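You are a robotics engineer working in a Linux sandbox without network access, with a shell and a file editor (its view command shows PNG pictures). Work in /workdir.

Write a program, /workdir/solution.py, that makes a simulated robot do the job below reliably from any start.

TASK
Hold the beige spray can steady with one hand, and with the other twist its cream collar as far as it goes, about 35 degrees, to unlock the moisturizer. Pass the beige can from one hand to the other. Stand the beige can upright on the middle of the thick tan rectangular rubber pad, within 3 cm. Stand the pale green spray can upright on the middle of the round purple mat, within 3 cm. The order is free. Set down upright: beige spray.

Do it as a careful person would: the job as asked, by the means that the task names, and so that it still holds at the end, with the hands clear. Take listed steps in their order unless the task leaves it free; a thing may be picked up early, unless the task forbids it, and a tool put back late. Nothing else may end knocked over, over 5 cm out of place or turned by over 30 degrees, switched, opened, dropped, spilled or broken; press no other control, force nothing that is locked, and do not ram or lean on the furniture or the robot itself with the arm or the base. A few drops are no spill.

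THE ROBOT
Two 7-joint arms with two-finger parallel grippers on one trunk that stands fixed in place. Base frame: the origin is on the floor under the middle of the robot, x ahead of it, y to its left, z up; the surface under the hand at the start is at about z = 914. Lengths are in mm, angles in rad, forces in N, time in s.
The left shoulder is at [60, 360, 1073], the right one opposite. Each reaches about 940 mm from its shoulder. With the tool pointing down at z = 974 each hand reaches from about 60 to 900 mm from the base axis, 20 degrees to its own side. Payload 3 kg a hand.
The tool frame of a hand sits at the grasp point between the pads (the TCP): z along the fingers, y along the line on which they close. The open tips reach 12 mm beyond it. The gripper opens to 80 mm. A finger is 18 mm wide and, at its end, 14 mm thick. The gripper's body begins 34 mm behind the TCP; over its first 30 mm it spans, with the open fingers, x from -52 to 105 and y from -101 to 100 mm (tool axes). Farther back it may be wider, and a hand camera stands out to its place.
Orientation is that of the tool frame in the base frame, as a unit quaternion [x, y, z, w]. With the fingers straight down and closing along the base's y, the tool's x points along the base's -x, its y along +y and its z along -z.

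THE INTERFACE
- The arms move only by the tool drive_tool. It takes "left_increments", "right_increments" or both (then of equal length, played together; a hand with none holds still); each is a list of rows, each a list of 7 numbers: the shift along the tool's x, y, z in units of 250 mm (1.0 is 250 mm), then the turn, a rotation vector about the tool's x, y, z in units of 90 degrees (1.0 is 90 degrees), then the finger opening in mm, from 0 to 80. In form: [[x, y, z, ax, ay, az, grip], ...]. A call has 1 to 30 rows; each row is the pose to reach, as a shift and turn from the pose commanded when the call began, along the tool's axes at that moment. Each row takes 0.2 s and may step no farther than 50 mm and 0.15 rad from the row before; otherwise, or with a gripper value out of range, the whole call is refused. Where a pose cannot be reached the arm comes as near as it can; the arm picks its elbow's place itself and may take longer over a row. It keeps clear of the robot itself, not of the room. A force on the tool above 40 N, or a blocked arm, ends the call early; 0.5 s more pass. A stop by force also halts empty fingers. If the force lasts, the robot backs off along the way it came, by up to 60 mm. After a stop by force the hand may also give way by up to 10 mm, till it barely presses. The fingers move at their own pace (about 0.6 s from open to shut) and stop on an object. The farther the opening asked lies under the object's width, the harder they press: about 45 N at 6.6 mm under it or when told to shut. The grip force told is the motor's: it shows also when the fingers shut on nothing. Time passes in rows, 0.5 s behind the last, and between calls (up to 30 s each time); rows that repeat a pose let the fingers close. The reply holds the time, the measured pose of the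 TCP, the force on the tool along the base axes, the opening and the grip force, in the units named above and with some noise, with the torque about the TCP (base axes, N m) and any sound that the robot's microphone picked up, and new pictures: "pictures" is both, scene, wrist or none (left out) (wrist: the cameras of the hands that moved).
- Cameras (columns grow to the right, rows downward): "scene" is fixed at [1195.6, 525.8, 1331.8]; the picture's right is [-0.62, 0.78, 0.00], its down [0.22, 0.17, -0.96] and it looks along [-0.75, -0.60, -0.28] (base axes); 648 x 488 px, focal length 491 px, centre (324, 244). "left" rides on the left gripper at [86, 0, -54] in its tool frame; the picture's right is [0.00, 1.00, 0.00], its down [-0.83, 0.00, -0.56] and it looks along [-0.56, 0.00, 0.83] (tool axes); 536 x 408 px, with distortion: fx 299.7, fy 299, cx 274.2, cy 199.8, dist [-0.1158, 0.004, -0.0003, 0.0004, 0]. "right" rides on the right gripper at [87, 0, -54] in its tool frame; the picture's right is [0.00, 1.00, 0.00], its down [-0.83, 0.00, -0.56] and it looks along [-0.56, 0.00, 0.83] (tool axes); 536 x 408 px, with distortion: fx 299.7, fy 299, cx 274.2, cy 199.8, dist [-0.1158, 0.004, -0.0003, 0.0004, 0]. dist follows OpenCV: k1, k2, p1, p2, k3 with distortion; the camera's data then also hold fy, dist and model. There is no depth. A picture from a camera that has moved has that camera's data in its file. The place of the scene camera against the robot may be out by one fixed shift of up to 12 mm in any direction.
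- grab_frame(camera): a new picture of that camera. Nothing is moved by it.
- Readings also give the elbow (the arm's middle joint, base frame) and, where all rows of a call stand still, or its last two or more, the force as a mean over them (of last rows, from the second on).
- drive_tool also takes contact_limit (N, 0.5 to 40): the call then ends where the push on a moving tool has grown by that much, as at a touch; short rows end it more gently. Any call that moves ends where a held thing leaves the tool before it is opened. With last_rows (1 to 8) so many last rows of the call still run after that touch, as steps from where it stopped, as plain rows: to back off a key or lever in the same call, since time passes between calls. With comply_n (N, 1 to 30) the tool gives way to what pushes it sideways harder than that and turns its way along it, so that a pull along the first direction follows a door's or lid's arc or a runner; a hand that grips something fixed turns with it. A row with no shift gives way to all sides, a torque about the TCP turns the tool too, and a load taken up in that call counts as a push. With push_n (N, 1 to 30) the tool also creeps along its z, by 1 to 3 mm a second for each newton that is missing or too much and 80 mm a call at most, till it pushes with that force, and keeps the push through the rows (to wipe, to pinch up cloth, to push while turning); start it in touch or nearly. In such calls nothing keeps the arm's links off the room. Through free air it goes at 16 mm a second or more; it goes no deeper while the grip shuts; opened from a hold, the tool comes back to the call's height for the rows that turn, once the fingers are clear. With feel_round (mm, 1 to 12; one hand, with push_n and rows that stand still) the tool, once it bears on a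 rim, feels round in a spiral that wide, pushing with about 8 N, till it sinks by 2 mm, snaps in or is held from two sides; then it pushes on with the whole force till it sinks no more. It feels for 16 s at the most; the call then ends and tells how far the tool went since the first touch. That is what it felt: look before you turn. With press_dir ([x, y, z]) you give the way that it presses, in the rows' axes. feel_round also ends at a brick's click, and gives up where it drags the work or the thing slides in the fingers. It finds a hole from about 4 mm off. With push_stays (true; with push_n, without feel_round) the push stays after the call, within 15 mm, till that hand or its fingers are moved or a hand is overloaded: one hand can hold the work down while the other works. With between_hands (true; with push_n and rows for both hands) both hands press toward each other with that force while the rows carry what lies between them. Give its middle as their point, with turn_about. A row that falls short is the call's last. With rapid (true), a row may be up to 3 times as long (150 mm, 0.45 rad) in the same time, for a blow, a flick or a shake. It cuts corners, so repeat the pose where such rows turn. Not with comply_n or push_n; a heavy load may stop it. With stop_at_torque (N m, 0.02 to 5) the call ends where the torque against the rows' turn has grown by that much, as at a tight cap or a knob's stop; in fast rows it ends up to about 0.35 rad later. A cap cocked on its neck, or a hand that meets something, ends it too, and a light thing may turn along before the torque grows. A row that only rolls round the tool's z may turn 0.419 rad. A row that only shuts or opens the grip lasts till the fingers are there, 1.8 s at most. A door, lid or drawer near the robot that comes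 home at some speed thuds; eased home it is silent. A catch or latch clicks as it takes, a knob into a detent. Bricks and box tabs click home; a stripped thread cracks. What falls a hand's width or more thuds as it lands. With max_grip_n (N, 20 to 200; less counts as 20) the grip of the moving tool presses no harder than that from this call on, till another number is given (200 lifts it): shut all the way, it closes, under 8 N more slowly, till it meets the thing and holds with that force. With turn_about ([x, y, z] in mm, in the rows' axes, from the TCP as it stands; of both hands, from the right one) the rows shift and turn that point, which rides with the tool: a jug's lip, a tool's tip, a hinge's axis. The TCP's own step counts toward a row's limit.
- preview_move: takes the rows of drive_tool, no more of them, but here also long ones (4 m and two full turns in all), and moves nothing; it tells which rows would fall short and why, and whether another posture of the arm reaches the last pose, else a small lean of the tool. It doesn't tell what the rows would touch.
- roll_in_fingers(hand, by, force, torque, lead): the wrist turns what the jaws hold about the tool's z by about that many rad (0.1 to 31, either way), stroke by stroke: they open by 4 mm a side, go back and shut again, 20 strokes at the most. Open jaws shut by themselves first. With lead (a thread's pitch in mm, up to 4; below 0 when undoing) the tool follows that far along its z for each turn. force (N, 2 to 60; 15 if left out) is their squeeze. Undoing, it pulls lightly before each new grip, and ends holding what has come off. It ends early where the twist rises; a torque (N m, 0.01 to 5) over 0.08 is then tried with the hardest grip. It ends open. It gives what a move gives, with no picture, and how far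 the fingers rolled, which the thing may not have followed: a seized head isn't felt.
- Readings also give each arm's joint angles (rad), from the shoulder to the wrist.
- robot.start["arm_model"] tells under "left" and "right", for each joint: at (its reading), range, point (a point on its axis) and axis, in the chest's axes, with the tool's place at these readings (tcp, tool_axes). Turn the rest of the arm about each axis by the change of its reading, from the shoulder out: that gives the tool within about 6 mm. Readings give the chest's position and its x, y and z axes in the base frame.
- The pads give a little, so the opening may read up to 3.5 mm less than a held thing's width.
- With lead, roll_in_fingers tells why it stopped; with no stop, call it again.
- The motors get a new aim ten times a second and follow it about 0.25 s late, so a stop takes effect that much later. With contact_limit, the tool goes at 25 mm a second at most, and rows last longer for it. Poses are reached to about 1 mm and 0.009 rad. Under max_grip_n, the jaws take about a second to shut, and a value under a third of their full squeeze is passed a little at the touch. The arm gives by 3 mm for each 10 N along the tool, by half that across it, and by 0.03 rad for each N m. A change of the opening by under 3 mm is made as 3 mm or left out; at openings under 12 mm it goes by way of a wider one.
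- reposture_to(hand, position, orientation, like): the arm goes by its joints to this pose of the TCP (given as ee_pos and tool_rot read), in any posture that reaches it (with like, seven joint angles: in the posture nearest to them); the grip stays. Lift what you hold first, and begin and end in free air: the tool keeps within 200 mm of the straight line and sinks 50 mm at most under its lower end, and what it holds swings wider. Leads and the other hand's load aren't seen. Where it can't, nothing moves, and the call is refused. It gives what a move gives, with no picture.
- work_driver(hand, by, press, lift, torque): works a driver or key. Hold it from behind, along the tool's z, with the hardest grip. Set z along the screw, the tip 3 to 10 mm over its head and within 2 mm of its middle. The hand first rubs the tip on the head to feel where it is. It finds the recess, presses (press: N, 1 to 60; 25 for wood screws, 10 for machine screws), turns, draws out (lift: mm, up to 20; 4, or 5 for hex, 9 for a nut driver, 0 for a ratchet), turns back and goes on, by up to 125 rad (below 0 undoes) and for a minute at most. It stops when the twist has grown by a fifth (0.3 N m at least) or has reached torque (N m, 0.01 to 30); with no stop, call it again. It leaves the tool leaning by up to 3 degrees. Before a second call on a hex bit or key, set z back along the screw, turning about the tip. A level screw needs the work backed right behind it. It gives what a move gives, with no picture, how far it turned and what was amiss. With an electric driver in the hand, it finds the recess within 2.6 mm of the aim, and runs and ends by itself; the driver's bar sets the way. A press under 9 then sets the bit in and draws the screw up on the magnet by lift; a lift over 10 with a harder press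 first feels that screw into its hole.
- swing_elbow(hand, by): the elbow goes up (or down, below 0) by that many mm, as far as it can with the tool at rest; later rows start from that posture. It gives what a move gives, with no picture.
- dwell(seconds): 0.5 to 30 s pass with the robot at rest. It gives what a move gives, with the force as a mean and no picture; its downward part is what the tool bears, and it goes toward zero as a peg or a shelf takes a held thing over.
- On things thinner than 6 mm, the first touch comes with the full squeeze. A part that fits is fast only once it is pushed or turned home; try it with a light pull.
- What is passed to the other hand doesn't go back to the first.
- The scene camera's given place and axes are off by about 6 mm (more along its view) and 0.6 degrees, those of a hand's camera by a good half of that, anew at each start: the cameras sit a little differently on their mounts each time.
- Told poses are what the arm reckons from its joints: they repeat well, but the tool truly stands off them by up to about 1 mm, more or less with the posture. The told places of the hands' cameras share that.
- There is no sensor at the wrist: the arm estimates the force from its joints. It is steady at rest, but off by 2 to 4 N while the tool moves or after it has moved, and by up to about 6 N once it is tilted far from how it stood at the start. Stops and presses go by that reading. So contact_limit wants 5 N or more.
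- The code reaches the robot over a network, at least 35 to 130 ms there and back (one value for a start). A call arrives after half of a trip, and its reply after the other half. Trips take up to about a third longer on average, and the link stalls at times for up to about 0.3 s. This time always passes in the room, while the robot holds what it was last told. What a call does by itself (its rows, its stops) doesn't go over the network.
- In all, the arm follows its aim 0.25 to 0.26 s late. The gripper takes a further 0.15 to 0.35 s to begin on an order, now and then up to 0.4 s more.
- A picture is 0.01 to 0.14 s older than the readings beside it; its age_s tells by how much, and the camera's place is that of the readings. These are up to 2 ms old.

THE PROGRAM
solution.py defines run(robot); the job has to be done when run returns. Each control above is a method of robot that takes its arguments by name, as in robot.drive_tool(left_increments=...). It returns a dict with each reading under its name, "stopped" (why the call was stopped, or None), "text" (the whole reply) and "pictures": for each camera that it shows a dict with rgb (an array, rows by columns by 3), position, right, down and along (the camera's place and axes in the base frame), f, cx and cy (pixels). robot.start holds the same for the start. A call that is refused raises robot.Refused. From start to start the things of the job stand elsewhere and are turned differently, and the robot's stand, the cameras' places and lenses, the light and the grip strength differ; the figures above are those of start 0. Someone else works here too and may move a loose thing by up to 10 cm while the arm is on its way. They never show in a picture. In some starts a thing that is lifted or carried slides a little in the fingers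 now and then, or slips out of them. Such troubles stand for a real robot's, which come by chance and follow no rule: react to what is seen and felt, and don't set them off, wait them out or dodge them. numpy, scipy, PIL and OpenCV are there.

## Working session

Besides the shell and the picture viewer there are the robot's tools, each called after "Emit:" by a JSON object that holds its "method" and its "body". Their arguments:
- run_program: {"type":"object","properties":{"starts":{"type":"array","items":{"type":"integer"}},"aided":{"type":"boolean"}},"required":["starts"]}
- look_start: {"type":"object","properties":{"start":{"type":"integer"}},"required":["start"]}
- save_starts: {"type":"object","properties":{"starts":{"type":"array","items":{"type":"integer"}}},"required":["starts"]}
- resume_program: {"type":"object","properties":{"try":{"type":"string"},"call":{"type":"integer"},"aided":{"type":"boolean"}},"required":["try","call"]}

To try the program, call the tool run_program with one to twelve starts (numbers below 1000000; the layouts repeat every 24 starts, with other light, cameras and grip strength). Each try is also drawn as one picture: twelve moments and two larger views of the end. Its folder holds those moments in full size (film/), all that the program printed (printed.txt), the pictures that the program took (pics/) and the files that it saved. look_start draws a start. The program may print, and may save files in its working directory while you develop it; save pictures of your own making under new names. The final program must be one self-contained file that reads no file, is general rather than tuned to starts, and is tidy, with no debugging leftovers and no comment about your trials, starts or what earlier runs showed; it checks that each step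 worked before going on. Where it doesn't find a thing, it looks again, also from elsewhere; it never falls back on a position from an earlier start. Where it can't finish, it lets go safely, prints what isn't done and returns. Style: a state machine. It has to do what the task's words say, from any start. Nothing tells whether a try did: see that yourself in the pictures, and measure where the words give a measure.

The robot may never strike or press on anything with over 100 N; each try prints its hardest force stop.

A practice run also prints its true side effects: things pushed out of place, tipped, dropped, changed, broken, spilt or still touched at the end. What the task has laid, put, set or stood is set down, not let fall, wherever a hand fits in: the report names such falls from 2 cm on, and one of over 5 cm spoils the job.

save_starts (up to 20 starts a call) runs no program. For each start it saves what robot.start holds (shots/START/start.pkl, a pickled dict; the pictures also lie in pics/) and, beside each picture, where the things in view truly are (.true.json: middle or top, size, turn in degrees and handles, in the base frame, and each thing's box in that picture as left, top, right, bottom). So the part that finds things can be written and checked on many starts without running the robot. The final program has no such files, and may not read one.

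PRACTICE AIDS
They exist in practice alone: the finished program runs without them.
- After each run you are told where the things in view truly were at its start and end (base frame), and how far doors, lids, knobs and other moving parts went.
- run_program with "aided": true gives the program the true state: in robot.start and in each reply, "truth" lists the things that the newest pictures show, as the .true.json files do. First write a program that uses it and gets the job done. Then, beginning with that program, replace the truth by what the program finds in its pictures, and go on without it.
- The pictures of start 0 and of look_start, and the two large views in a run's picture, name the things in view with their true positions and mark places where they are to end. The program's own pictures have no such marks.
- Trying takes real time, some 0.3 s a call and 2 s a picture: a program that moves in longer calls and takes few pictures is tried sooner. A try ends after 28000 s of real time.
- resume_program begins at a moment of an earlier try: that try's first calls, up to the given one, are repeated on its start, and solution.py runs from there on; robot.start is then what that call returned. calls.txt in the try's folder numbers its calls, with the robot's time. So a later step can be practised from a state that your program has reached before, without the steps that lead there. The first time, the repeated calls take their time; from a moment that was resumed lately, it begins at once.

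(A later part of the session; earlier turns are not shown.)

```bash
cd /workdir/dev; wc -l src/*.py *.py; cat src/00_head.py src/10_vision.py
```

```text
   54 src/00_head.py
  266 src/10_vision.py
   91 src/20_kin.py
  146 src/30_motion.py
  256 src/40_job.py
   17 aided_eyes.py
    7 cams.py
   30 colour.py
   38 common.py
   24 devwrap.py
   31 exp1.py
   38 exp_base.py
    9 fing.py
   36 fing2.py
   61 kin.py
    6 list.py
   48 mock.py
    9 mont.py
   13 ortho.py
   32 prof.py
   14 reach.py
   11 sheet.py
   19 tv1.py
   42 tv2.py
   17 zoom.py
 1315 total
"""Unlock the beige spray can, pass it between the hands, and stand both cans on their mats.

Lengths are in mm, angles in rad, and places in the base frame unless a name says otherwise.
"""
import itertools
from collections import namedtuple

import cv2
import numpy as np
from scipy.spatial.transform import Rotation

UP = np.array([0.0, 0.0, 1.0])
HANDS = ("left", "right")
OTHER = {"left": "right", "right": "left"}
COUNTER = 914.0

CAN_RADIUS = 26.0
CAN_HEIGHT = 223.0
CAN_MIDDLE = 100.0
COLLAR_WIDTH = 33.0
COLLAR_TRAVEL = np.radians(35.0)
GOAL = {"beige": "pad", "green": "mat"}
THICKNESS = {"pad": 12.0, "mat": 9.0}

Pose = namedtuple("Pose", "pos rot")
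Can = namedtuple("Can", "foot axis")


def unit(v):
    return v / np.maximum(np.linalg.norm(v, axis=-1, keepdims=True), 1e-9)


def level(heading):
    """The horizontal unit vector with this heading."""
    return np.array([np.cos(heading), np.sin(heading), 0.0])


def heading_of(v):
    return np.arctan2(v[1], v[0])


def turn(rotvec):
    return Rotation.from_rotvec(rotvec).as_matrix()


def tilt_of(can):
    return np.arccos(np.clip(can.axis[2], -1.0, 1.0))


def gap(a, b):
    """The distance between two points as seen from above."""
    return np.hypot(a[0] - b[0], a[1] - b[1])


# ---------------------------------------------------------------- seeing

# Hues as (log red/green, log green/blue), counted from the counter's white.
HUE = {"beige": (0.10, 0.13), "green": (-0.05, 0.09), "pad": (0.22, 0.18), "mat": (0.40, -0.52)}
# The can's radius over its height, and the heights of its dark band and its thin dark ring.
PROFILE = np.array([[0, 22.0], [4, 25.0], [10, 26.0], [120, 26.0], [140, 24.8], [168, 21.5], [183, 19.6],
                    [190, 17.2], [208, 16.8], [211, 15.6], [CAN_HEIGHT, 15.6]])
BAND = (168.5, 173.3)
RING = (16.6, 18.6)
PAD_HALF = (100.0, 75.0)
MAT_RADIUS = 58.0
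# The corner where a finger's black pad meets its white body, in the tool frame with the jaws shut.
PAD_CORNER = np.array([8.8, 9.5, -4.2])
BLURS = (4.0, 4.0, 2.8, 2.8, 2.0, 2.0, 1.4, 1.4, 1.0, 1.0, 0.7, 0.7, 0.5, 0.5)
AREA_X, AREA_Y = (150.0, 1080.0), (-560.0, 640.0)


def area_grid(step):
    x, y = np.meshgrid(np.arange(*AREA_X, step), np.arange(*AREA_Y, step), indexing="ij")
    return np.stack([x, y, np.full_like(x, COUNTER)], axis=-1)


def sample(image, pixels):
    """Reads an image at an array of pixel places of shape (rows, columns, 2)."""
    pixels = pixels.astype(np.float32)
    return np.concatenate([cv2.remap(image, pixels[first:first + 30000], None, cv2.INTER_LINEAR,
                                     borderMode=cv2.BORDER_REPLICATE)
                           for first in range(0, len(pixels), 30000)])


class View:
    """One picture of a hand camera, taken from `position`."""

    def __init__(self, picture, position):
        self.picture, self.position = picture, position
        self.axes = np.array([picture["right"], picture["down"], picture["along"]]).T
        smooth = cv2.GaussianBlur(picture["rgb"].astype(np.float32), (0, 0), 0.7)
        red, green, blue = np.moveaxis(np.log(smooth + 12.0), -1, 0)
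        self.colour = np.dstack([red - green, green - blue, (red + green + blue) / 3])
        self.slopes = {}
        self.hue = cv2.GaussianBlur(self.colour[..., :2], (0, 0), 1.0) - self._white()

    def _white(self):
        pixels, seen = self.project(area_grid(15.0))
        colours = sample(self.colour, pixels)[seen]
        colours = colours[np.hypot(colours[:, 0] - 0.04, colours[:, 1] - 0.01) < 0.16]
        if len(colours) < 30:
            return np.float32([0.04, 0.01])
        return np.median(colours[colours[:, 2] >= np.median(colours[:, 2]), :2], axis=0)

    def project(self, points):
        """Pixel places of the points, and whether they lie in the picture."""
        p = self.picture
        local = (points - self.position) @ self.axes
        flat = local[..., :2] / np.maximum(local[..., 2:], 1.0)
        square = (flat ** 2).sum(axis=-1, keepdims=True)
        k1, k2 = p.get("dist", (0.0, 0.0))[:2]
        bounded = np.minimum(square, 2.0)
        pixels = flat * (1 + k1 * bounded + k2 * bounded ** 2) * (p["f"], p.get("fy", p["f"])) + (p["cx"], p["cy"])
        rows, columns = self.colour.shape[:2]
        return pixels, (local[..., 2] > 5.0) & (pixels > 1).all(-1) & (pixels < (columns - 2, rows - 2)).all(-1)

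    def likeness(self, name):
        """An image that is 1 where the hue is the thing's and 0 where it is not."""
        wanted = np.float32(HUE[name])
        size = np.linalg.norm(wanted)
        along = self.hue @ wanted / size ** 2
        aside = np.abs(self.hue @ np.float32([wanted[1], -wanted[0]])) / size
        return (np.clip(3.0 * along - 1.0, 0, 1) * np.clip(5.0 - 2.0 * along, 0, 1)
                * np.clip(2.0 - aside / (0.035 + 0.12 * size), 0, 1)).astype(np.float32)

    def contrast(self, points, tangents, blur):
        """The steps in colour across and along lines through the points, blurred by so many mm; and which are seen."""
        distance = np.linalg.norm(points.reshape(-1, 3).mean(axis=0) - self.position)
        sigma = 2.0 ** (np.round(2 * np.log2(np.clip(blur * self.picture["f"] / distance, 1.0, 16.0))) / 2)
        if sigma not in self.slopes:
            image = cv2.GaussianBlur(self.colour, (0, 0), sigma) * np.float32([2.0, 2.0, 1.0]) * np.float32(2.5 * sigma)
            self.slopes[sigma] = np.gradient(image, axis=(1, 0))
        pixels, seen = self.project(points)
        way = unit(self.project(points + tangents)[0] - pixels)
        by_column, by_row = (sample(slope, pixels) for slope in self.slopes[sigma])
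        return (by_column * way[..., 1:] - by_row * way[..., :1],
                by_column * way[..., :1] + by_row * way[..., 1:], seen)


def climb(score, start, spread, blurs, count=160):
    """Maximises score(batch, blur) around `start` by drawing, keeping the best and drawing closer."""
    random = np.random.default_rng(0)
    best, scatter = np.array(start, float), np.diag(np.square(spread))
    for blur in blurs:
        batch = np.vstack([best, random.multivariate_normal(best, scatter, count)])
        elite = batch[np.argsort(-score(batch, blur))[:count // 8]]
        offsets = elite - best
        scatter = 0.8 * offsets.T @ offsets / len(elite) + 0.15 * scatter
        best = elite[:count // 16].mean(axis=0)
    return best


def find_mount(picture, tool, opening):
    """Where a hand's camera truly sits in the tool frame, from where it shows the two finger pads."""
    view = View(picture, np.array(picture["position"]))
    points, tangents, signs = [], [], []
    for side in (-1.0, 1.0):
        corner = (PAD_CORNER + (0.0, opening / 2, 0.0)) * (1.0, side, 1.0)
        for way, length, sign in (((0, 0, 1.0), 11.0, -side), ((-1.0, 0, 0), 14.0, side)):
            for step in np.linspace(1.0, length, 10):
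                points.append(tool.pos + tool.rot @ (corner + np.multiply(way, step)))
                tangents.append(tool.rot @ way)
                signs.append(sign)

    def score(shifts, blur):
        across, _, _ = view.contrast(np.array(points) - (shifts @ tool.rot.T)[:, None], np.array(tangents), blur)
        return np.sqrt(np.maximum((across[..., 2] * signs).reshape(-1, 4, 10).mean(axis=2), 0.0)).mean(axis=1)

    shifts = np.array(list(itertools.product(np.arange(-10.0, 10.1, 1.0), repeat=3)))
    shift = climb(score, shifts[score(shifts, 0.7).argmax()], [0.7] * 3, [0.3] * 6)
    told = tool.rot.T @ (view.position - tool.pos)
    return told + shift if score(shift[None], 0.3)[0] > 0.45 else told


def find_flat(view, name):
    """The middle of the pad's or the mat's top, and the share of its outline that was found."""
    cell = 3.0
    grid = area_grid(cell) + UP * THICKNESS[name] / 2
    pixels, seen = view.project(grid)
    ground = ((sample(view.likeness(name), pixels) - 0.5) * seen).astype(np.float32)
    x, y = np.mgrid[-46:47, -46:47] * cell
    outlines = [np.hypot(x, y) - MAT_RADIUS] if name == "mat" else [
        np.maximum(np.abs(x * np.cos(a) + y * np.sin(a)) - PAD_HALF[0], np.abs(y * np.cos(a) - x * np.sin(a)) - PAD_HALF[1])
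        for a in np.radians(np.arange(0, 180, 4))]
    best = (None, 0.0)
    for outside in outlines:
        inner, outer = (outside > -14) & (outside <= 0), (outside > 0) & (outside < 12)
        match = cv2.filter2D(ground, -1, np.float32(inner / inner.sum() - outer / outer.sum()),
                             borderType=cv2.BORDER_CONSTANT)
        place = np.unravel_index(match.argmax(), match.shape)
        if match[place] > best[1]:
            best = (grid[place] + UP * THICKNESS[name] / 2, float(match[place]))
    return best


def can_surface(view, cans, heights, bearings=None):
    """Points on a batch of cans with their outward normals: on the outline, or at bearings from the camera."""
    foot, axis = cans.foot[:, None], cans.axis[:, None]
    to_camera = view.position - foot
    camera_height = (to_camera * axis).sum(axis=-1)
    to_camera = to_camera - camera_height[..., None] * axis
    front = unit(to_camera)
    radius = np.interp(heights, *PROFILE.T)
    slope = (np.interp(heights + 2, *PROFILE.T) - np.interp(heights - 2, *PROFILE.T)) / 4
    limit = np.arccos(np.clip((radius - slope * (heights - camera_height)) / np.linalg.norm(to_camera, axis=-1), -1, 1))
    angle = (limit * bearings)[..., None]
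    outward = front * np.cos(angle) + np.cross(axis, front) * np.sin(angle)
    return foot + axis * heights[:, None] + outward * radius[:, None], outward


def can_edges(view, cans, blur):
    """For a batch of cans: how plainly outline, band and ring show, each with its share in the picture."""
    def plain(step):
        return step / (np.abs(step) + 0.12)

    def mean(values, seen):
        return (values * seen).sum(axis=1) / np.maximum(seen.sum(axis=1), 1), seen.mean(axis=1)

    heights = np.repeat(np.r_[np.linspace(12, 182, 22), 195, 201, 206, 215], 2)
    points, _ = can_surface(view, cans, heights, np.resize([-1.0, 1.0], len(heights)))
    across, along, seen = view.contrast(points, cans.axis[:, None], blur)
    found = [mean(plain(np.maximum(np.linalg.norm(across, axis=-1) - np.linalg.norm(along, axis=-1), 0.0)), seen)]
    for stripe in (BAND, RING):
        heights = np.repeat(stripe, 9)
        points, outward = can_surface(view, cans, heights, np.tile(np.linspace(-0.75, 0.75, 9), 2))
        across, _, seen = view.contrast(points, np.cross(cans.axis[:, None], outward), blur)
        found.append(mean(plain(across[..., 2] * np.repeat([-1.0, 1.0], 9)), seen))
    return np.array(found)


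def edge_score(views, cans, blur):
    """The evidence for each can of a batch; what is out of the picture counts neither for nor against."""
    total = 0.0
    for view in views:
        plainness, share = np.moveaxis(can_edges(view, cans, blur), 1, 0)
        total = total + np.array([1.0, 0.5, 0.15]) @ ((plainness - np.array([[0.35], [0.25], [0.1]])) * share)
    return total


def colour_score(view, cans, likeness):
    """For a batch of cans: the likeness on them, and the likeness just beside them."""
    heights = np.repeat(np.linspace(25, 160, 7), 2)
    sides = np.resize([-1.0, 1.0], len(heights))
    points, outward = can_surface(view, cans, heights, sides)
    found = []
    for offset in (-13.0, 11.0):
        pixels, seen = view.project(points + outward * offset)
        found.append((sample(likeness, pixels) * seen).mean(axis=1))
    return found


def batch_of(can):
    return Can(can.foot[None], can.axis[None])


def fit_can(views, guess, spread, blurs=BLURS):
    """Fits a can's pose to the pictures. Each row of `spread` is a way it may differ: (shift, turn)."""
    spread = np.array(spread, float)

    def cans(batch):
        change = batch @ spread
        axis = turn(change[:, 3:]) @ guess.axis
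        return Can(guess.foot + change[:, :3] + (guess.axis - axis) * CAN_MIDDLE, axis)

    def score(batch, blur):
        return edge_score(views, cans(batch), blur) - 0.002 * (batch ** 2).sum(axis=1)

    best = cans(climb(score, np.zeros(len(spread)), np.ones(len(spread)), blurs)[None])
    return Can(best.foot[0], best.axis[0])


def resting_spread(shift, swing):
    return [[shift, 0, 0, 0, 0, 0], [0, shift, 0, 0, 0, 0], [0, 0, 0.15 * shift, 0, 0, 0], [0, 0, 0, 0, 0, swing]]


def find_can(view, name, places):
    """The best match for a can among candidate poses, with a rating from 0 to 1."""
    likeness = view.likeness(name)
    on, beside = colour_score(view, places, likeness)
    rough = on - 0.6 * beside
    best = (None, 0.0)
    for _ in range(4):
        index = int(rough.argmax())
        if rough[index] < 0.2:
            break
        guess = Can(places.foot[index], places.axis[index])
        rough[(np.linalg.norm(places.foot - guess.foot, axis=1) < 25) & (places.axis @ guess.axis > 0.9)] = 0.0
        can = fit_can([view], guess, resting_spread(10.0, 0.1))
        rating = rate_can(view, name, can, likeness)
        if rating > best[1]:
            best = (can, rating)
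    return best


def rate_can(view, name, can, likeness):
    (outline, outline_share), (band, band_share), _ = can_edges(view, batch_of(can), 1.0)[..., 0]
    on, beside = colour_score(view, batch_of(can), likeness)
    return float(np.cbrt(outline * outline_share * max(band, 0.0) * band_share * max(on[0] - 0.5 * beside[0], 0.0)))


def fit_held(views, guess, tool):
    """The pose of a can that was last seen as `guess` and may since have slid or swung in the fingers."""
    _, closing, ahead = tool.rot.T
    changes = np.array(list(itertools.product(np.arange(-10.0, 76.0, 1.5), (-4.0, 0.0, 4.0), (-0.1, -0.05, 0.0, 0.05, 0.1))))
    swing = turn(changes[:, 2:] * closing)
    feet = guess.foot - changes[:, :1] * guess.axis - tool.pos
    cans = Can(tool.pos + np.einsum("nij,nj->ni", swing, feet) + changes[:, 1:2] * ahead, swing @ guess.axis)
    best = edge_score(views, cans, 1.4).argmax()
    still = np.zeros(3)
    spread = [[*3.0 * guess.axis, *still], [*3.0 * ahead, *still], [*1.5 * closing, *still],
              [*still, *0.05 * closing], [*still, *0.04 * ahead]]
    fits = [fit_can(views, start, spread, BLURS[4:]) for start in (guess, Can(cans.foot[best], cans.axis[best]))]
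    return max(fits, key=lambda can: edge_score(views, batch_of(can), 0.7)[0])


def standing_places(step=7.0, height=COUNTER):
    feet = area_grid(step).reshape(-1, 3) + UP * (height - COUNTER)
    return Can(feet, np.tile(UP, (len(feet), 1)))
```

```bash
cd /workdir/dev; cat src/20_kin.py src/30_motion.py
```

```text
# ---------------------------------------------------------------- arm model

def side_grip(heading, pitch=0.0):
    """Tool orientation with level jaws and the camera on top, pitched down by `pitch`."""
    z = level(heading) * np.cos(pitch) - UP * np.sin(pitch)
    y = level(heading - np.pi / 2)
    return np.column_stack([np.cross(y, z), y, z])


def top_grip(heading, lean=0.0):
    """Tool orientation with the fingers down and the camera looking along `heading`."""
    return side_grip(heading + np.pi, np.pi / 2 - lean)


def shifted(pose, ahead=0.0, up=0.0):
    """The pose moved along the fingers and upward."""
    return Pose(pose.pos + pose.rot[:, 2] * ahead + UP * up, pose.rot)


class Arm:
    """Kinematics of one arm, for whole batches of postures, with balls for its body."""

    def __init__(self, start, hand):
        model = start["arm_model"][hand]
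        axes, chest = np.array(start["chest axes"]).T, np.array(start["chest position"])
        self.home = np.array(model["at"])
        self.low, self.high = np.array(model["range"]).T
        self.points = np.array(model["point"]) @ axes.T + chest
        self.axes = unit(np.array(model["axis"]) @ axes.T)
        self.tool = Pose(axes @ model["tcp"] + chest,
                         Rotation.from_matrix(axes @ np.array(model["tool_axes"]).T).as_matrix())
        self.skew = np.array([np.cross(np.eye(3), axis) for axis in self.axes])
        self.shoulder = self.points[0]
        self.links, self.centres, self.radii = map(np.array, zip(*self._body()))
        self.is_finger = self.radii < 20

    def _body(self):
        """Rows of (joint that carries it, centre, radius)."""
        shoulder, _, upper, elbow, wrist, _, flange = self.points
        elbow_axis, wrist_axis, along = self.axes[3], self.axes[5], self.tool.rot[:, 2]
        fore = self.axes[4] * np.sign(self.axes[4] @ (wrist - elbow))
        knuckle = flange - along * (along @ (flange - wrist))
        body = [(1, 0.55 * shoulder + 0.45 * upper, 66), (2, 0.3 * shoulder + 0.7 * upper, 62),
                (2, elbow + 50 * elbow_axis, 62), (3, elbow - 50 * elbow_axis, 62),
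                (3, wrist - 290 * fore, 62), (4, wrist - 220 * fore, 58),
                (4, wrist - 150 * fore + 65 * wrist_axis, 45), (4, wrist - 75 * fore + 85 * wrist_axis, 42),
                (4, wrist + 75 * wrist_axis, 56), (5, wrist, 56),
                (5, knuckle - 30 * along, 52), (5, knuckle + 15 * along, 48)]
        hand = [((0, 0, -135), 50), ((0, 50, -125), 36), ((0, -50, -125), 36),
                ((80, 0, -60), 28), ((50, 0, -90), 30)]
        hand += [((0, y, z), 33) for y in (-75, -38, 0, 38, 75) for z in (-64, -95)]
        hand += [((0, y, z), 13) for y in (-50, 50) for z in (-20, 0)]
        return body + [(6, self.tool.pos + self.tool.rot @ at, radius) for at, radius in hand]

    def _frames(self, q):
        angle = (q - self.home)[..., None, None]
        joint = np.eye(3) + np.sin(angle) * self.skew + (1 - np.cos(angle)) * (self.skew @ self.skew)
        rots, shifts = np.empty((len(q), 7, 3, 3)), np.empty((len(q), 7, 3))
        rot, shift = np.eye(3), np.zeros(3)
        for i in range(7):
            turned = rot @ joint[:, i]
            rot, shift = turned, shift + (rot - turned) @ self.points[i]
            rots[:, i], shifts[:, i] = rot, shift
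        return rots, shifts

    def balls(self, q):
        rots, shifts = self._frames(q)
        return np.einsum("nijk,ik->nij", rots[:, self.links], self.centres) + shifts[:, self.links]

    def solve(self, q, pos, rot, rounds):
        """Least-motion steps toward tool poses; gives the postures and how far they miss, in mm."""
        lever = 300.0
        for step in range(rounds + 1):
            rots, shifts = self._frames(q)
            tcp = rots[:, 6] @ self.tool.pos + shifts[:, 6]
            twist = Rotation.from_matrix(rot @ (rots[:, 6] @ self.tool.rot).transpose(0, 2, 1)).as_rotvec()
            error = np.concatenate([(pos - tcp) / lever, twist], axis=1)
            if step == rounds:
                return q, np.linalg.norm(error, axis=1) * lever
            axes = np.einsum("nijk,ik->nij", rots, self.axes)
            points = np.einsum("nijk,ik->nij", rots, self.points) + shifts
            jac = np.concatenate([np.cross(axes, tcp[:, None] - points) / lever, axes], axis=2)
            normal = jac.transpose(0, 2, 1) @ jac + 5e-4 * np.eye(6)
            change = (jac @ np.linalg.solve(normal, error[..., None]))[..., 0]
            change *= np.minimum(1.0, 0.35 / (np.abs(change).max(axis=1, keepdims=True) + 1e-9))
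            q = np.clip(q + change, self.low, self.high)

    def margin(self, q):
        return np.minimum(q - self.low, self.high - q).min(axis=-1)


# ---------------------------------------------------------------- moving

OPEN, SHUT = 80.0, 0.0
FREE_STEP, CARRY_STEP, FINE_STEP = 40.0, 16.0, 8.0
MAST = Can(np.array([0.0, 0.0, 700.0]), UP)


class Trouble(Exception):
    """A step did not work out; the job looks again and goes on from what it sees."""


class Slipped(Trouble):
    """The can has left the fingers."""


def distance_to_rod(points, rod, length):
    along = np.clip((points - rod.foot) @ rod.axis, 0.0, length)
    return np.linalg.norm(points - rod.foot - along[..., None] * rod.axis, axis=-1)


class Body:
    """The two arms: readings, straight tool moves, and a rating of moves before they are made."""

    def __init__(self, robot):
        self.robot = robot
        self.reading = robot.start
        self.arms = {hand: Arm(robot.start, hand) for hand in HANDS}
        self.opening = {hand: OPEN for hand in HANDS}

    def pose(self, hand):
        return Pose(np.array(self.reading[hand + "_ee_pos"]),
                    Rotation.from_quat(self.reading[hand + "_tool_rot"]).as_matrix())

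    def joints(self, hand):
        return np.array([self.reading[hand + "_joint angles"]])

    def width(self, hand):
        return self.reading[hand + "_grip_width"]

    def force(self, hand):
        return np.array(self.reading.get(hand + "_mean force", self.reading[hand + "_ft_force"]))

    def torque(self, hand):
        return np.array(self.reading[hand + "_ft_torque"])

    def rest(self, seconds=0.5):
        self.reading = self.robot.dwell(seconds=seconds)

    def play(self, hand, poses, **options):
        """Drives through these poses, one a row; gives the reason if the call was stopped."""
        for first in range(0, len(poses), 30):
            now = self.pose(hand)
            rows = [[*(now.rot.T @ (pose.pos - now.pos) / 250.0).tolist(),
                     *(Rotation.from_matrix(now.rot.T @ pose.rot).as_rotvec() / (np.pi / 2)).tolist(),
                     self.opening[hand]] for pose in poses[first:first + 30]]
            self.reading = self.robot.drive_tool(**{hand + "_increments": rows}, **options)
            if self.reading["stopped"]:
                return self.reading["stopped"]
        return None

    def rows(self, hand, route, step, turn_step=0.11):
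        """Cuts straight legs through the route's poses into rows."""
        rows, here = [], self.pose(hand)
        for goal in route:
            shift = goal.pos - here.pos
            twist = Rotation.from_matrix(goal.rot @ here.rot.T).as_rotvec()
            count = int(np.ceil(max(np.linalg.norm(shift) / step, np.linalg.norm(twist) / turn_step, 0.1)))
            rows += [Pose(here.pos + shift * k / count, turn(twist * k / count) @ here.rot)
                     for k in range(1, count + 1)]
            here = goal
        return rows

    def move(self, hand, route, step=FREE_STEP):
        rows = self.rows(hand, route, step)
        stopped = self.play(hand, rows + rows[-1:])
        if stopped:
            raise Trouble(f"the {hand} arm was stopped: {stopped}")
        if np.linalg.norm(self.pose(hand).pos - route[-1].pos) > 8.0:
            raise Trouble(f"the {hand} arm fell short")

    def set_jaws(self, hand, opening, **options):
        self.opening[hand] = opening
        self.reading = self.robot.drive_tool(**{hand + "_increments": [[0.0] * 6 + [opening]]}, **options)

    def ease(self, hand, q, cans):
        """How much room postures leave: 1 is ample, 0 is none."""
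        arm, other = self.arms[hand], self.arms[OTHER[hand]]
        balls = arm.balls(q)
        ease = np.minimum(arm.margin(q) / 0.45, ((balls[..., 2] - arm.radii).min(axis=1) - COUNTER) / 55.0)
        for can in cans:
            room = distance_to_rod(balls, can, CAN_HEIGHT - 15.0) - CAN_RADIUS - arm.radii
            ease = np.minimum(ease, room.min(axis=1) / 50.0)
        ease = np.minimum(ease, (distance_to_rod(balls, MAST, 900.0) - 45.0 - arm.radii).min(axis=1) / 50.0)
        own = distance_to_rod(balls[:, 8:], Can(arm.shoulder - 330.0 * UP, UP), 330.0) - 110.0 - arm.radii[8:]
        ease = np.minimum(ease, own.min(axis=1) / 50.0)
        theirs = other.balls(self.joints(OTHER[hand]))[0]
        square = (balls ** 2).sum(-1)[..., None] + (theirs ** 2).sum(-1) - 2 * balls @ theirs.T
        room = np.sqrt(np.maximum(square, 0.0)) - arm.radii[:, None] - other.radii
        room += 25.0 * (arm.is_finger[:, None] | other.is_finger)
        return np.minimum(np.minimum(ease, room.min(axis=(1, 2)) / 35.0), 1.0)

    def rate(self, hand, routes, cans):
        """Follows routes of equal length in the model; `cans` lists the obstacles of each leg.

        Gives the least ease along each route and its joint travel.
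        """
        arm, count = self.arms[hand], len(routes)
        q = np.repeat(self.joints(hand), count, axis=0)
        ease, travel = np.ones(count), np.zeros(count)
        here = self.pose(hand)
        for leg, obstacles in enumerate(cans):
            goal = Pose(*map(np.array, zip(*(route[leg] for route in routes))))
            shift = goal.pos - here.pos
            twist = Rotation.from_matrix(goal.rot @ np.swapaxes(here.rot, -1, -2)).as_rotvec()
            steps = int(max(np.linalg.norm(shift, axis=1).max() / 30, np.linalg.norm(twist, axis=1).max() / 0.1)) + 1
            for k in range(1, steps + 1):
                after, miss = arm.solve(q, here.pos + shift * k / steps, turn(twist * k / steps) @ here.rot, 2)
                stride = np.abs(after - q).max(axis=1)
                travel += np.linalg.norm(after - q, axis=1)
                q = after
                now = np.minimum.reduce([self.ease(hand, q, obstacles), 1.1 - miss / 3.0, 1.8 - stride / 0.3])
                ease = np.minimum(ease, now if leg or k == steps else np.where(now > 0, now + 1.0 / k, now))
            here = goal
        return ease, travel

    def choose(self, hand, routes, cans, costs=0.0):
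        """The index of the best of these routes."""
        ease, travel = self.rate(hand, routes, cans)
        best = int(np.argmax(np.where(ease > 0.05, ease - 0.03 * travel - costs, -np.inf)))
        if ease[best] <= 0.05:
            raise Trouble(f"the {hand} arm has no clear way")
        self.last_ease = ease[best]
        return best

    def ways_to(self, hand, goal):
        """Routes of three legs to a pose: straight there, or up, across and down."""
        here = self.pose(hand)
        middle = Rotation.from_matrix(goal.rot @ here.rot.T).as_rotvec() / 2
        halfway = Pose((here.pos + goal.pos) / 2, turn(middle) @ here.rot)
        ways = [[here, halfway, goal]]
        for height in (COUNTER + 320.0, COUNTER + 420.0):
            ways.append([shifted(here, up=max(0.0, height - here.pos[2])),
                         shifted(goal, up=max(0.0, height - goal.pos[2])), goal])
        return ways
```

```bash
cd /workdir/dev; cat src/40_job.py aided_eyes.py devwrap.py
```

```text
# ---------------------------------------------------------------- the job

PITCH = np.radians(4.0)
GRIP_HEIGHT = {"beige": 112.0, "green": 100.0}
STAND_OFF = 130.0
CARRY_HEIGHT = 42.0
COLLAR_GRIP_HEIGHT = 205.5
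PASS_SPACING = 40.0
OVERVIEW = {"left": Pose(np.array([380.0, 200.0, 1400.0]), top_grip(0.0, np.radians(15))),
            "right": Pose(np.array([380.0, -250.0, 1400.0]), top_grip(0.0, np.radians(15)))}


def in_tool(pose, can):
    return Can(pose.rot.T @ (can.foot - pose.pos), pose.rot.T @ can.axis)


def in_base(pose, can):
    return Can(pose.pos + pose.rot @ can.foot, pose.rot @ can.axis)


def holding(grip, foot, heading):
    """The tool pose that puts a can, held as `grip`, upright with its foot there."""
    rot = side_grip(heading, np.arctan2(-grip.axis[2], grip.axis[0]))
    return Pose(foot - rot @ grip.foot, rot)


def side_grasp(height):
    """A can, in the tool frame, as it lies when gripped at this height."""
    axis = np.array([np.cos(PITCH), 0.0, -np.sin(PITCH)])
    return Can(np.array([0.0, 0.0, 2.5]) - axis * height, axis)


class Job:
    def __init__(self, robot):
        self.robot = robot
        self.body = Body(robot)
        self.eyes = Eyes(robot, self.body)
        self.cans, self.goals = {}, {}
        self.name = self.hand = self.grip = None
        self.unlocked = self.passed = False

    def others(self):
        return [can for name, can in self.cans.items() if name != self.name]

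    def headings(self, hand, place):
        radial = heading_of(place - self.body.arms[hand].shoulder)
        return radial + np.radians(np.arange(-105, 106, 15))

    def go(self, hand, goals, cans, then=None, step=FREE_STEP):
        """Takes the best way to one of the goals; `then` adds legs that have to be possible afterwards."""
        routes = [way + later for goal, later in goals for way in self.body.ways_to(hand, goal)]
        legs = [cans] * 3 + [then] * (len(routes[0]) - 3)
        route = routes[self.body.choose(hand, routes, legs)]
        print("go", hand, route[2].pos.round(), "heading", np.degrees(heading_of(route[2].rot[:, 1])).round() + 90, "ease", round(self.body.last_ease, 2))
        self.body.move(hand, route[:3], step)

    def survey(self):
        for name in GOAL:
            self.cans[name] = self.eyes.true_can(name)
            self.goals[name] = self.eyes.true_goal(GOAL[name])
        return self.choose

    def placed(self, name):
        return gap(self.cans[name].foot, self.goals[name]) < 18 and tilt_of(self.cans[name]) < 0.1

    def choose(self):
        if not self.placed("green"):
            self.name, self.hand = "green", "left"
        elif not (self.placed("beige") and self.passed):
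            self.name, self.hand = "beige", "left" if self.passed else "right"
        else:
            return None
        if tilt_of(self.cans[self.name]) > 0.3:
            print("lying", self.cans[self.name])
            return None
        return self.approach

    def approach(self):
        hand, can, goal = self.hand, self.cans[self.name], self.goals[self.name]
        self.grip = side_grasp(GRIP_HEIGHT[self.name])
        ends = self.headings(hand, goal)[::2] if hand == "left" else np.radians([120.0])
        options = []
        for start, end in itertools.product(self.headings(hand, can.foot), ends):
            if abs(end - start) < 1.7:
                grasp, over = holding(self.grip, can.foot, start), holding(self.grip, goal + 30 * UP, end)
                options.append((shifted(grasp, -STAND_OFF), [grasp, shifted(grasp, up=CARRY_HEIGHT), over]))
        self.go(hand, options, list(self.cans.values()), self.others())
        return self.close_in

    def close_in(self):
        hand, body = self.hand, self.body
        for back in (60.0, 0.0):
            self.eyes.look(hand)
            can = self.eyes.true_can(self.name)
            moved = gap(can.foot, self.cans[self.name].foot)
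            self.cans[self.name] = can
            if moved > 15:
                print("MOVED", self.name, moved, "before", back)
                body.move(hand, [shifted(body.pose(hand), -(70.0 if back == 0 else 20))])
                return self.approach
            grasp = holding(self.grip, can.foot, heading_of(body.pose(hand).rot[:, 2]))
            body.move(hand, [shifted(grasp, -back)], CARRY_STEP)
        return self.grasp

    def grasp(self):
        self.eyes.look(self.hand)
        self.body.set_jaws(self.hand, SHUT)
        self.feel()
        return self.carry

    def feel(self):
        width = self.body.width(self.hand)
        self.eyes.look(self.hand)
        can = self.eyes.true_can(self.name)
        self.grip = in_tool(self.body.pose(self.hand), can)
        print("  t", self.body.reading["t"], "held", width, self.grip.foot.round(1), self.grip.axis.round(2), "F", self.body.force(self.hand))
        if not 44 < width < 56:
            raise Slipped("the can is not in the hand")
        self.cans[self.name] = can

    def carry(self):
        hand, body = self.hand, self.body
        here = body.pose(hand)
        foot = self.goals[self.name].copy()
        foot[2] = COUNTER + CARRY_HEIGHT
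        lifted = shifted(here, up=foot[2] - self.cans[self.name].foot[2])
        if hand == "right":
            routes = [[lifted, holding(self.grip, foot, end)] for end in np.radians([120.0])]
        else:
            routes = [[lifted, holding(self.grip, foot, end), shifted(holding(self.grip, foot, end), -100.0, -30.0)]
                      for end in self.headings(hand, foot)]
        route = routes[body.choose(hand, routes, [self.others()] * len(routes[0]))]
        print("carry ease", round(body.last_ease, 2))
        body.move(hand, route[:1], FINE_STEP)
        self.feel()
        body.move(hand, route[1:2], CARRY_STEP)
        self.feel()
        if hand == "right":
            return self.hand_over if self.unlocked else self.twist
        return self.set_down

    def twist(self):
        body, hand = self.body, OTHER[self.hand]
        facing = heading_of(body.pose(self.hand).rot[:, 2]) + np.pi

        def over_collar(heading, up):
            can = self.cans["beige"]
            return Pose(can.foot + can.axis * (COLLAR_GRIP_HEIGHT + up), top_grip(heading))

        options = [(over_collar(start, 60.0), [over_collar(start, 0.0), over_collar(start + COLLAR_TRAVEL, 0.0)])
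                   for start in facing + np.radians([-30.0, -18.0, -5.0])]
        self.go(hand, options, self.others() + [Can(self.cans["beige"].foot - 30 * UP, UP)], self.others())
        self.eyes.look(hand)
        self.feel()
        start = heading_of(-body.pose(hand).rot[:, 0])
        body.opening[hand] = 60.0
        body.move(hand, [over_collar(start, 0.0)], FINE_STEP)
        self.eyes.look(hand)
        body.set_jaws(hand, SHUT, max_grip_n=25)
        print("collar width", body.width(hand), body.force(hand), body.torque(hand), body.torque(self.hand))
        begin = body.pose(hand)
        for angle, rate in ((10, 2.5), (20, 2.5), (30, 2.5), (45, 0.7)):
            goal = Pose(begin.pos, turn(UP * np.radians(angle)) @ begin.rot)
            stopped = body.play(hand, body.rows(hand, [goal], 5.0, np.radians(rate)), stop_at_torque=0.35)
            turned = np.degrees(Rotation.from_matrix(body.pose(hand).rot @ begin.rot.T).as_rotvec()[2])
            print("  turned", turned.round(1), stopped, body.torque(hand), body.torque(self.hand), body.force(hand), body.reading.get("heard"))
            if stopped:
                break
        self.unlocked = True
        body.set_jaws(hand, 60.0, max_grip_n=200)
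        body.move(hand, [shifted(body.pose(hand), up=70.0)], CARRY_STEP)
        body.opening[hand] = OPEN
        self.feel()
        return self.hand_over

    def hand_over(self):
        body, giver, taker = self.body, self.hand, OTHER[self.hand]
        body.move(giver, [holding(self.grip, self.cans["beige"].foot, np.radians(100.0))], FINE_STEP)
        self.feel()
        held_at = -self.grip.foot @ self.grip.axis
        grip = side_grasp(min(held_at - PASS_SPACING, 90.0))
        options = []
        for heading in np.radians([-80.0, -90.0, -100.0]):
            grasp = holding(grip, self.cans["beige"].foot, heading)
            options.append((shifted(grasp, -STAND_OFF), [grasp, shifted(grasp, up=-30.0)]))
        self.go(taker, options, list(self.cans.values()), self.others())
        heading = heading_of(body.pose(taker).rot[:, 2])
        self.eyes.look(taker)
        self.feel()
        body.move(taker, [holding(grip, self.cans["beige"].foot, heading)], CARRY_STEP)
        body.set_jaws(taker, SHUT)
        print("both hold", body.width(taker), body.force(taker), body.force(giver))
        if not 44 < body.width(taker) < 56:
            raise Trouble("the taker has no hold")
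        body.set_jaws(giver, OPEN)
        self.hand, self.passed = taker, True
        body.move(giver, [shifted(body.pose(giver), -STAND_OFF)], CARRY_STEP)
        self.eyes.look(giver)
        self.feel()
        return self.set_down

    def set_down(self):
        hand, body = self.hand, self.body
        goal = self.eyes.true_goal(GOAL[self.name])
        if gap(goal, self.goals[self.name]) > 8:
            print("MOVED goal", gap(goal, self.goals[self.name]))
            self.goals[self.name] = goal
            return self.carry
        heading = heading_of(body.pose(hand).rot[:, 2])
        body.move(hand, [holding(self.grip, goal + 6.0 * UP, heading)], FINE_STEP)
        self.feel()
        stopped = body.play(hand, body.rows(hand, [holding(self.grip, goal - 6.0 * UP, heading)], 1.0), contact_limit=6.0)
        print("touch", stopped, (in_base(body.pose(hand), self.grip).foot - goal).round(1), body.force(hand))
        body.set_jaws(hand, OPEN)
        body.move(hand, [shifted(body.pose(hand), -STAND_OFF + 20)], CARRY_STEP)
        self.eyes.look(hand)
        self.name = None
        return self.withdraw

    def withdraw(self):
        for name in GOAL:
            self.cans[name] = self.eyes.true_can(name)
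        for hand in HANDS:
            if self.body.pose(hand).pos[2] < 1300:
                self.go(hand, [(OVERVIEW[hand], [])], list(self.cans.values()))
        self.eyes.look("left", "right", "scene")
        return self.survey

    def recover(self):
        self.eyes.look(self.hand, "scene")
        print("  widths", self.body.width("left"), self.body.width("right"), self.eyes.true_can(self.name))
        self.body.rest(1.5)
        self.eyes.look(self.hand, "scene")
        print("  widths", self.body.width("left"), self.body.width("right"), self.eyes.true_can(self.name))
        for hand in HANDS:
            self.body.set_jaws(hand, OPEN, max_grip_n=200)
        for hand in HANDS:
            if self.body.pose(hand).pos[2] < 1300:
                self.body.move(hand, [shifted(self.body.pose(hand), -100.0, 10.0)], CARRY_STEP)
                self.eyes.look(hand)
        return self.withdraw

    def run(self):
        state, troubles = self.survey, 0
        while state and troubles < 3:
            print("STATE", state.__name__, self.name, self.body.reading["t"])
            try:
                state = state()
            except Trouble as trouble:
                print("TROUBLE", trouble)
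                troubles += 1
                state = self.recover


def run(robot):
    Job(robot).run()
class Eyes:
    NAMES={'beige':('moisturizer spray','spray collar'),'green':('aloe moisturizer spray','aloe spray collar'),'pad':'silicone swatch pad','mat':'silicone trivet'}
    def __init__(s,robot,body):
        s.robot=robot; s.T={}; s.take(robot.start)
    def take(s,r):
        for t in r.get('truth') or []: s.T[t['name']]=dict(t,when=r.get('t'))
    def look(s,*cams):
        for c in cams: s.take(s.robot.grab_frame(camera=c))
    def true_can(s,name):
        b,c=(s.T.get(n) for n in s.NAMES[name])
        ax=np.array(c['axis'],float) if c and c['when']==b['when'] else UP
        if b['tilt']>3 and ax[2]>.999: ax=np.array([np.sin(np.radians(b['tilt'])),0,np.cos(np.radians(b['tilt']))])
        return Can(np.array(b['centre'])-unit(ax)*95.3,unit(ax))
    def true_goal(s,name):
        return np.array([*s.T[s.NAMES[name]]['centre'][:2],COUNTER+THICKNESS[name]])




import pickle as _pickle, io as _io, contextlib as _ctx
_run=run
class _Tap:
    def __init__(s,r): s._r=r; s._log=[]; s.start=r.start; s.Refused=r.Refused
    def __getattr__(s,n):
        f=getattr(s._r,n)
        def g(**k):
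            r=f(**k); s._log.append((n,k,r))
            if r.get('heard') or r.get('stopped'): print('   [call %d]'%len(s._log),r.get('t'),r.get('heard'),r.get('stopped'))
            return r
        return g
def run(robot):
    np.set_printoptions(precision=2,suppress=True,linewidth=170)
    t=_Tap(robot); b=_io.StringIO()
    try:
        with _ctx.redirect_stdout(b): _run(t)
    finally:
        for n,k,r in t._log:
            for p in (r.get('pictures') or {}).values(): p['rgb']=cv2.imencode('.png',p['rgb'])[1]
        _pickle.dump((robot.start,t._log),open('log.pkl','wb')); open('trace.txt','w').write(b.getvalue())
        for l in b.getvalue().split('\n'):
            if l.startswith(('TROUBLE','MOVED','lying','Trouble','Not done','Done','Note')): print(l[:170])
```

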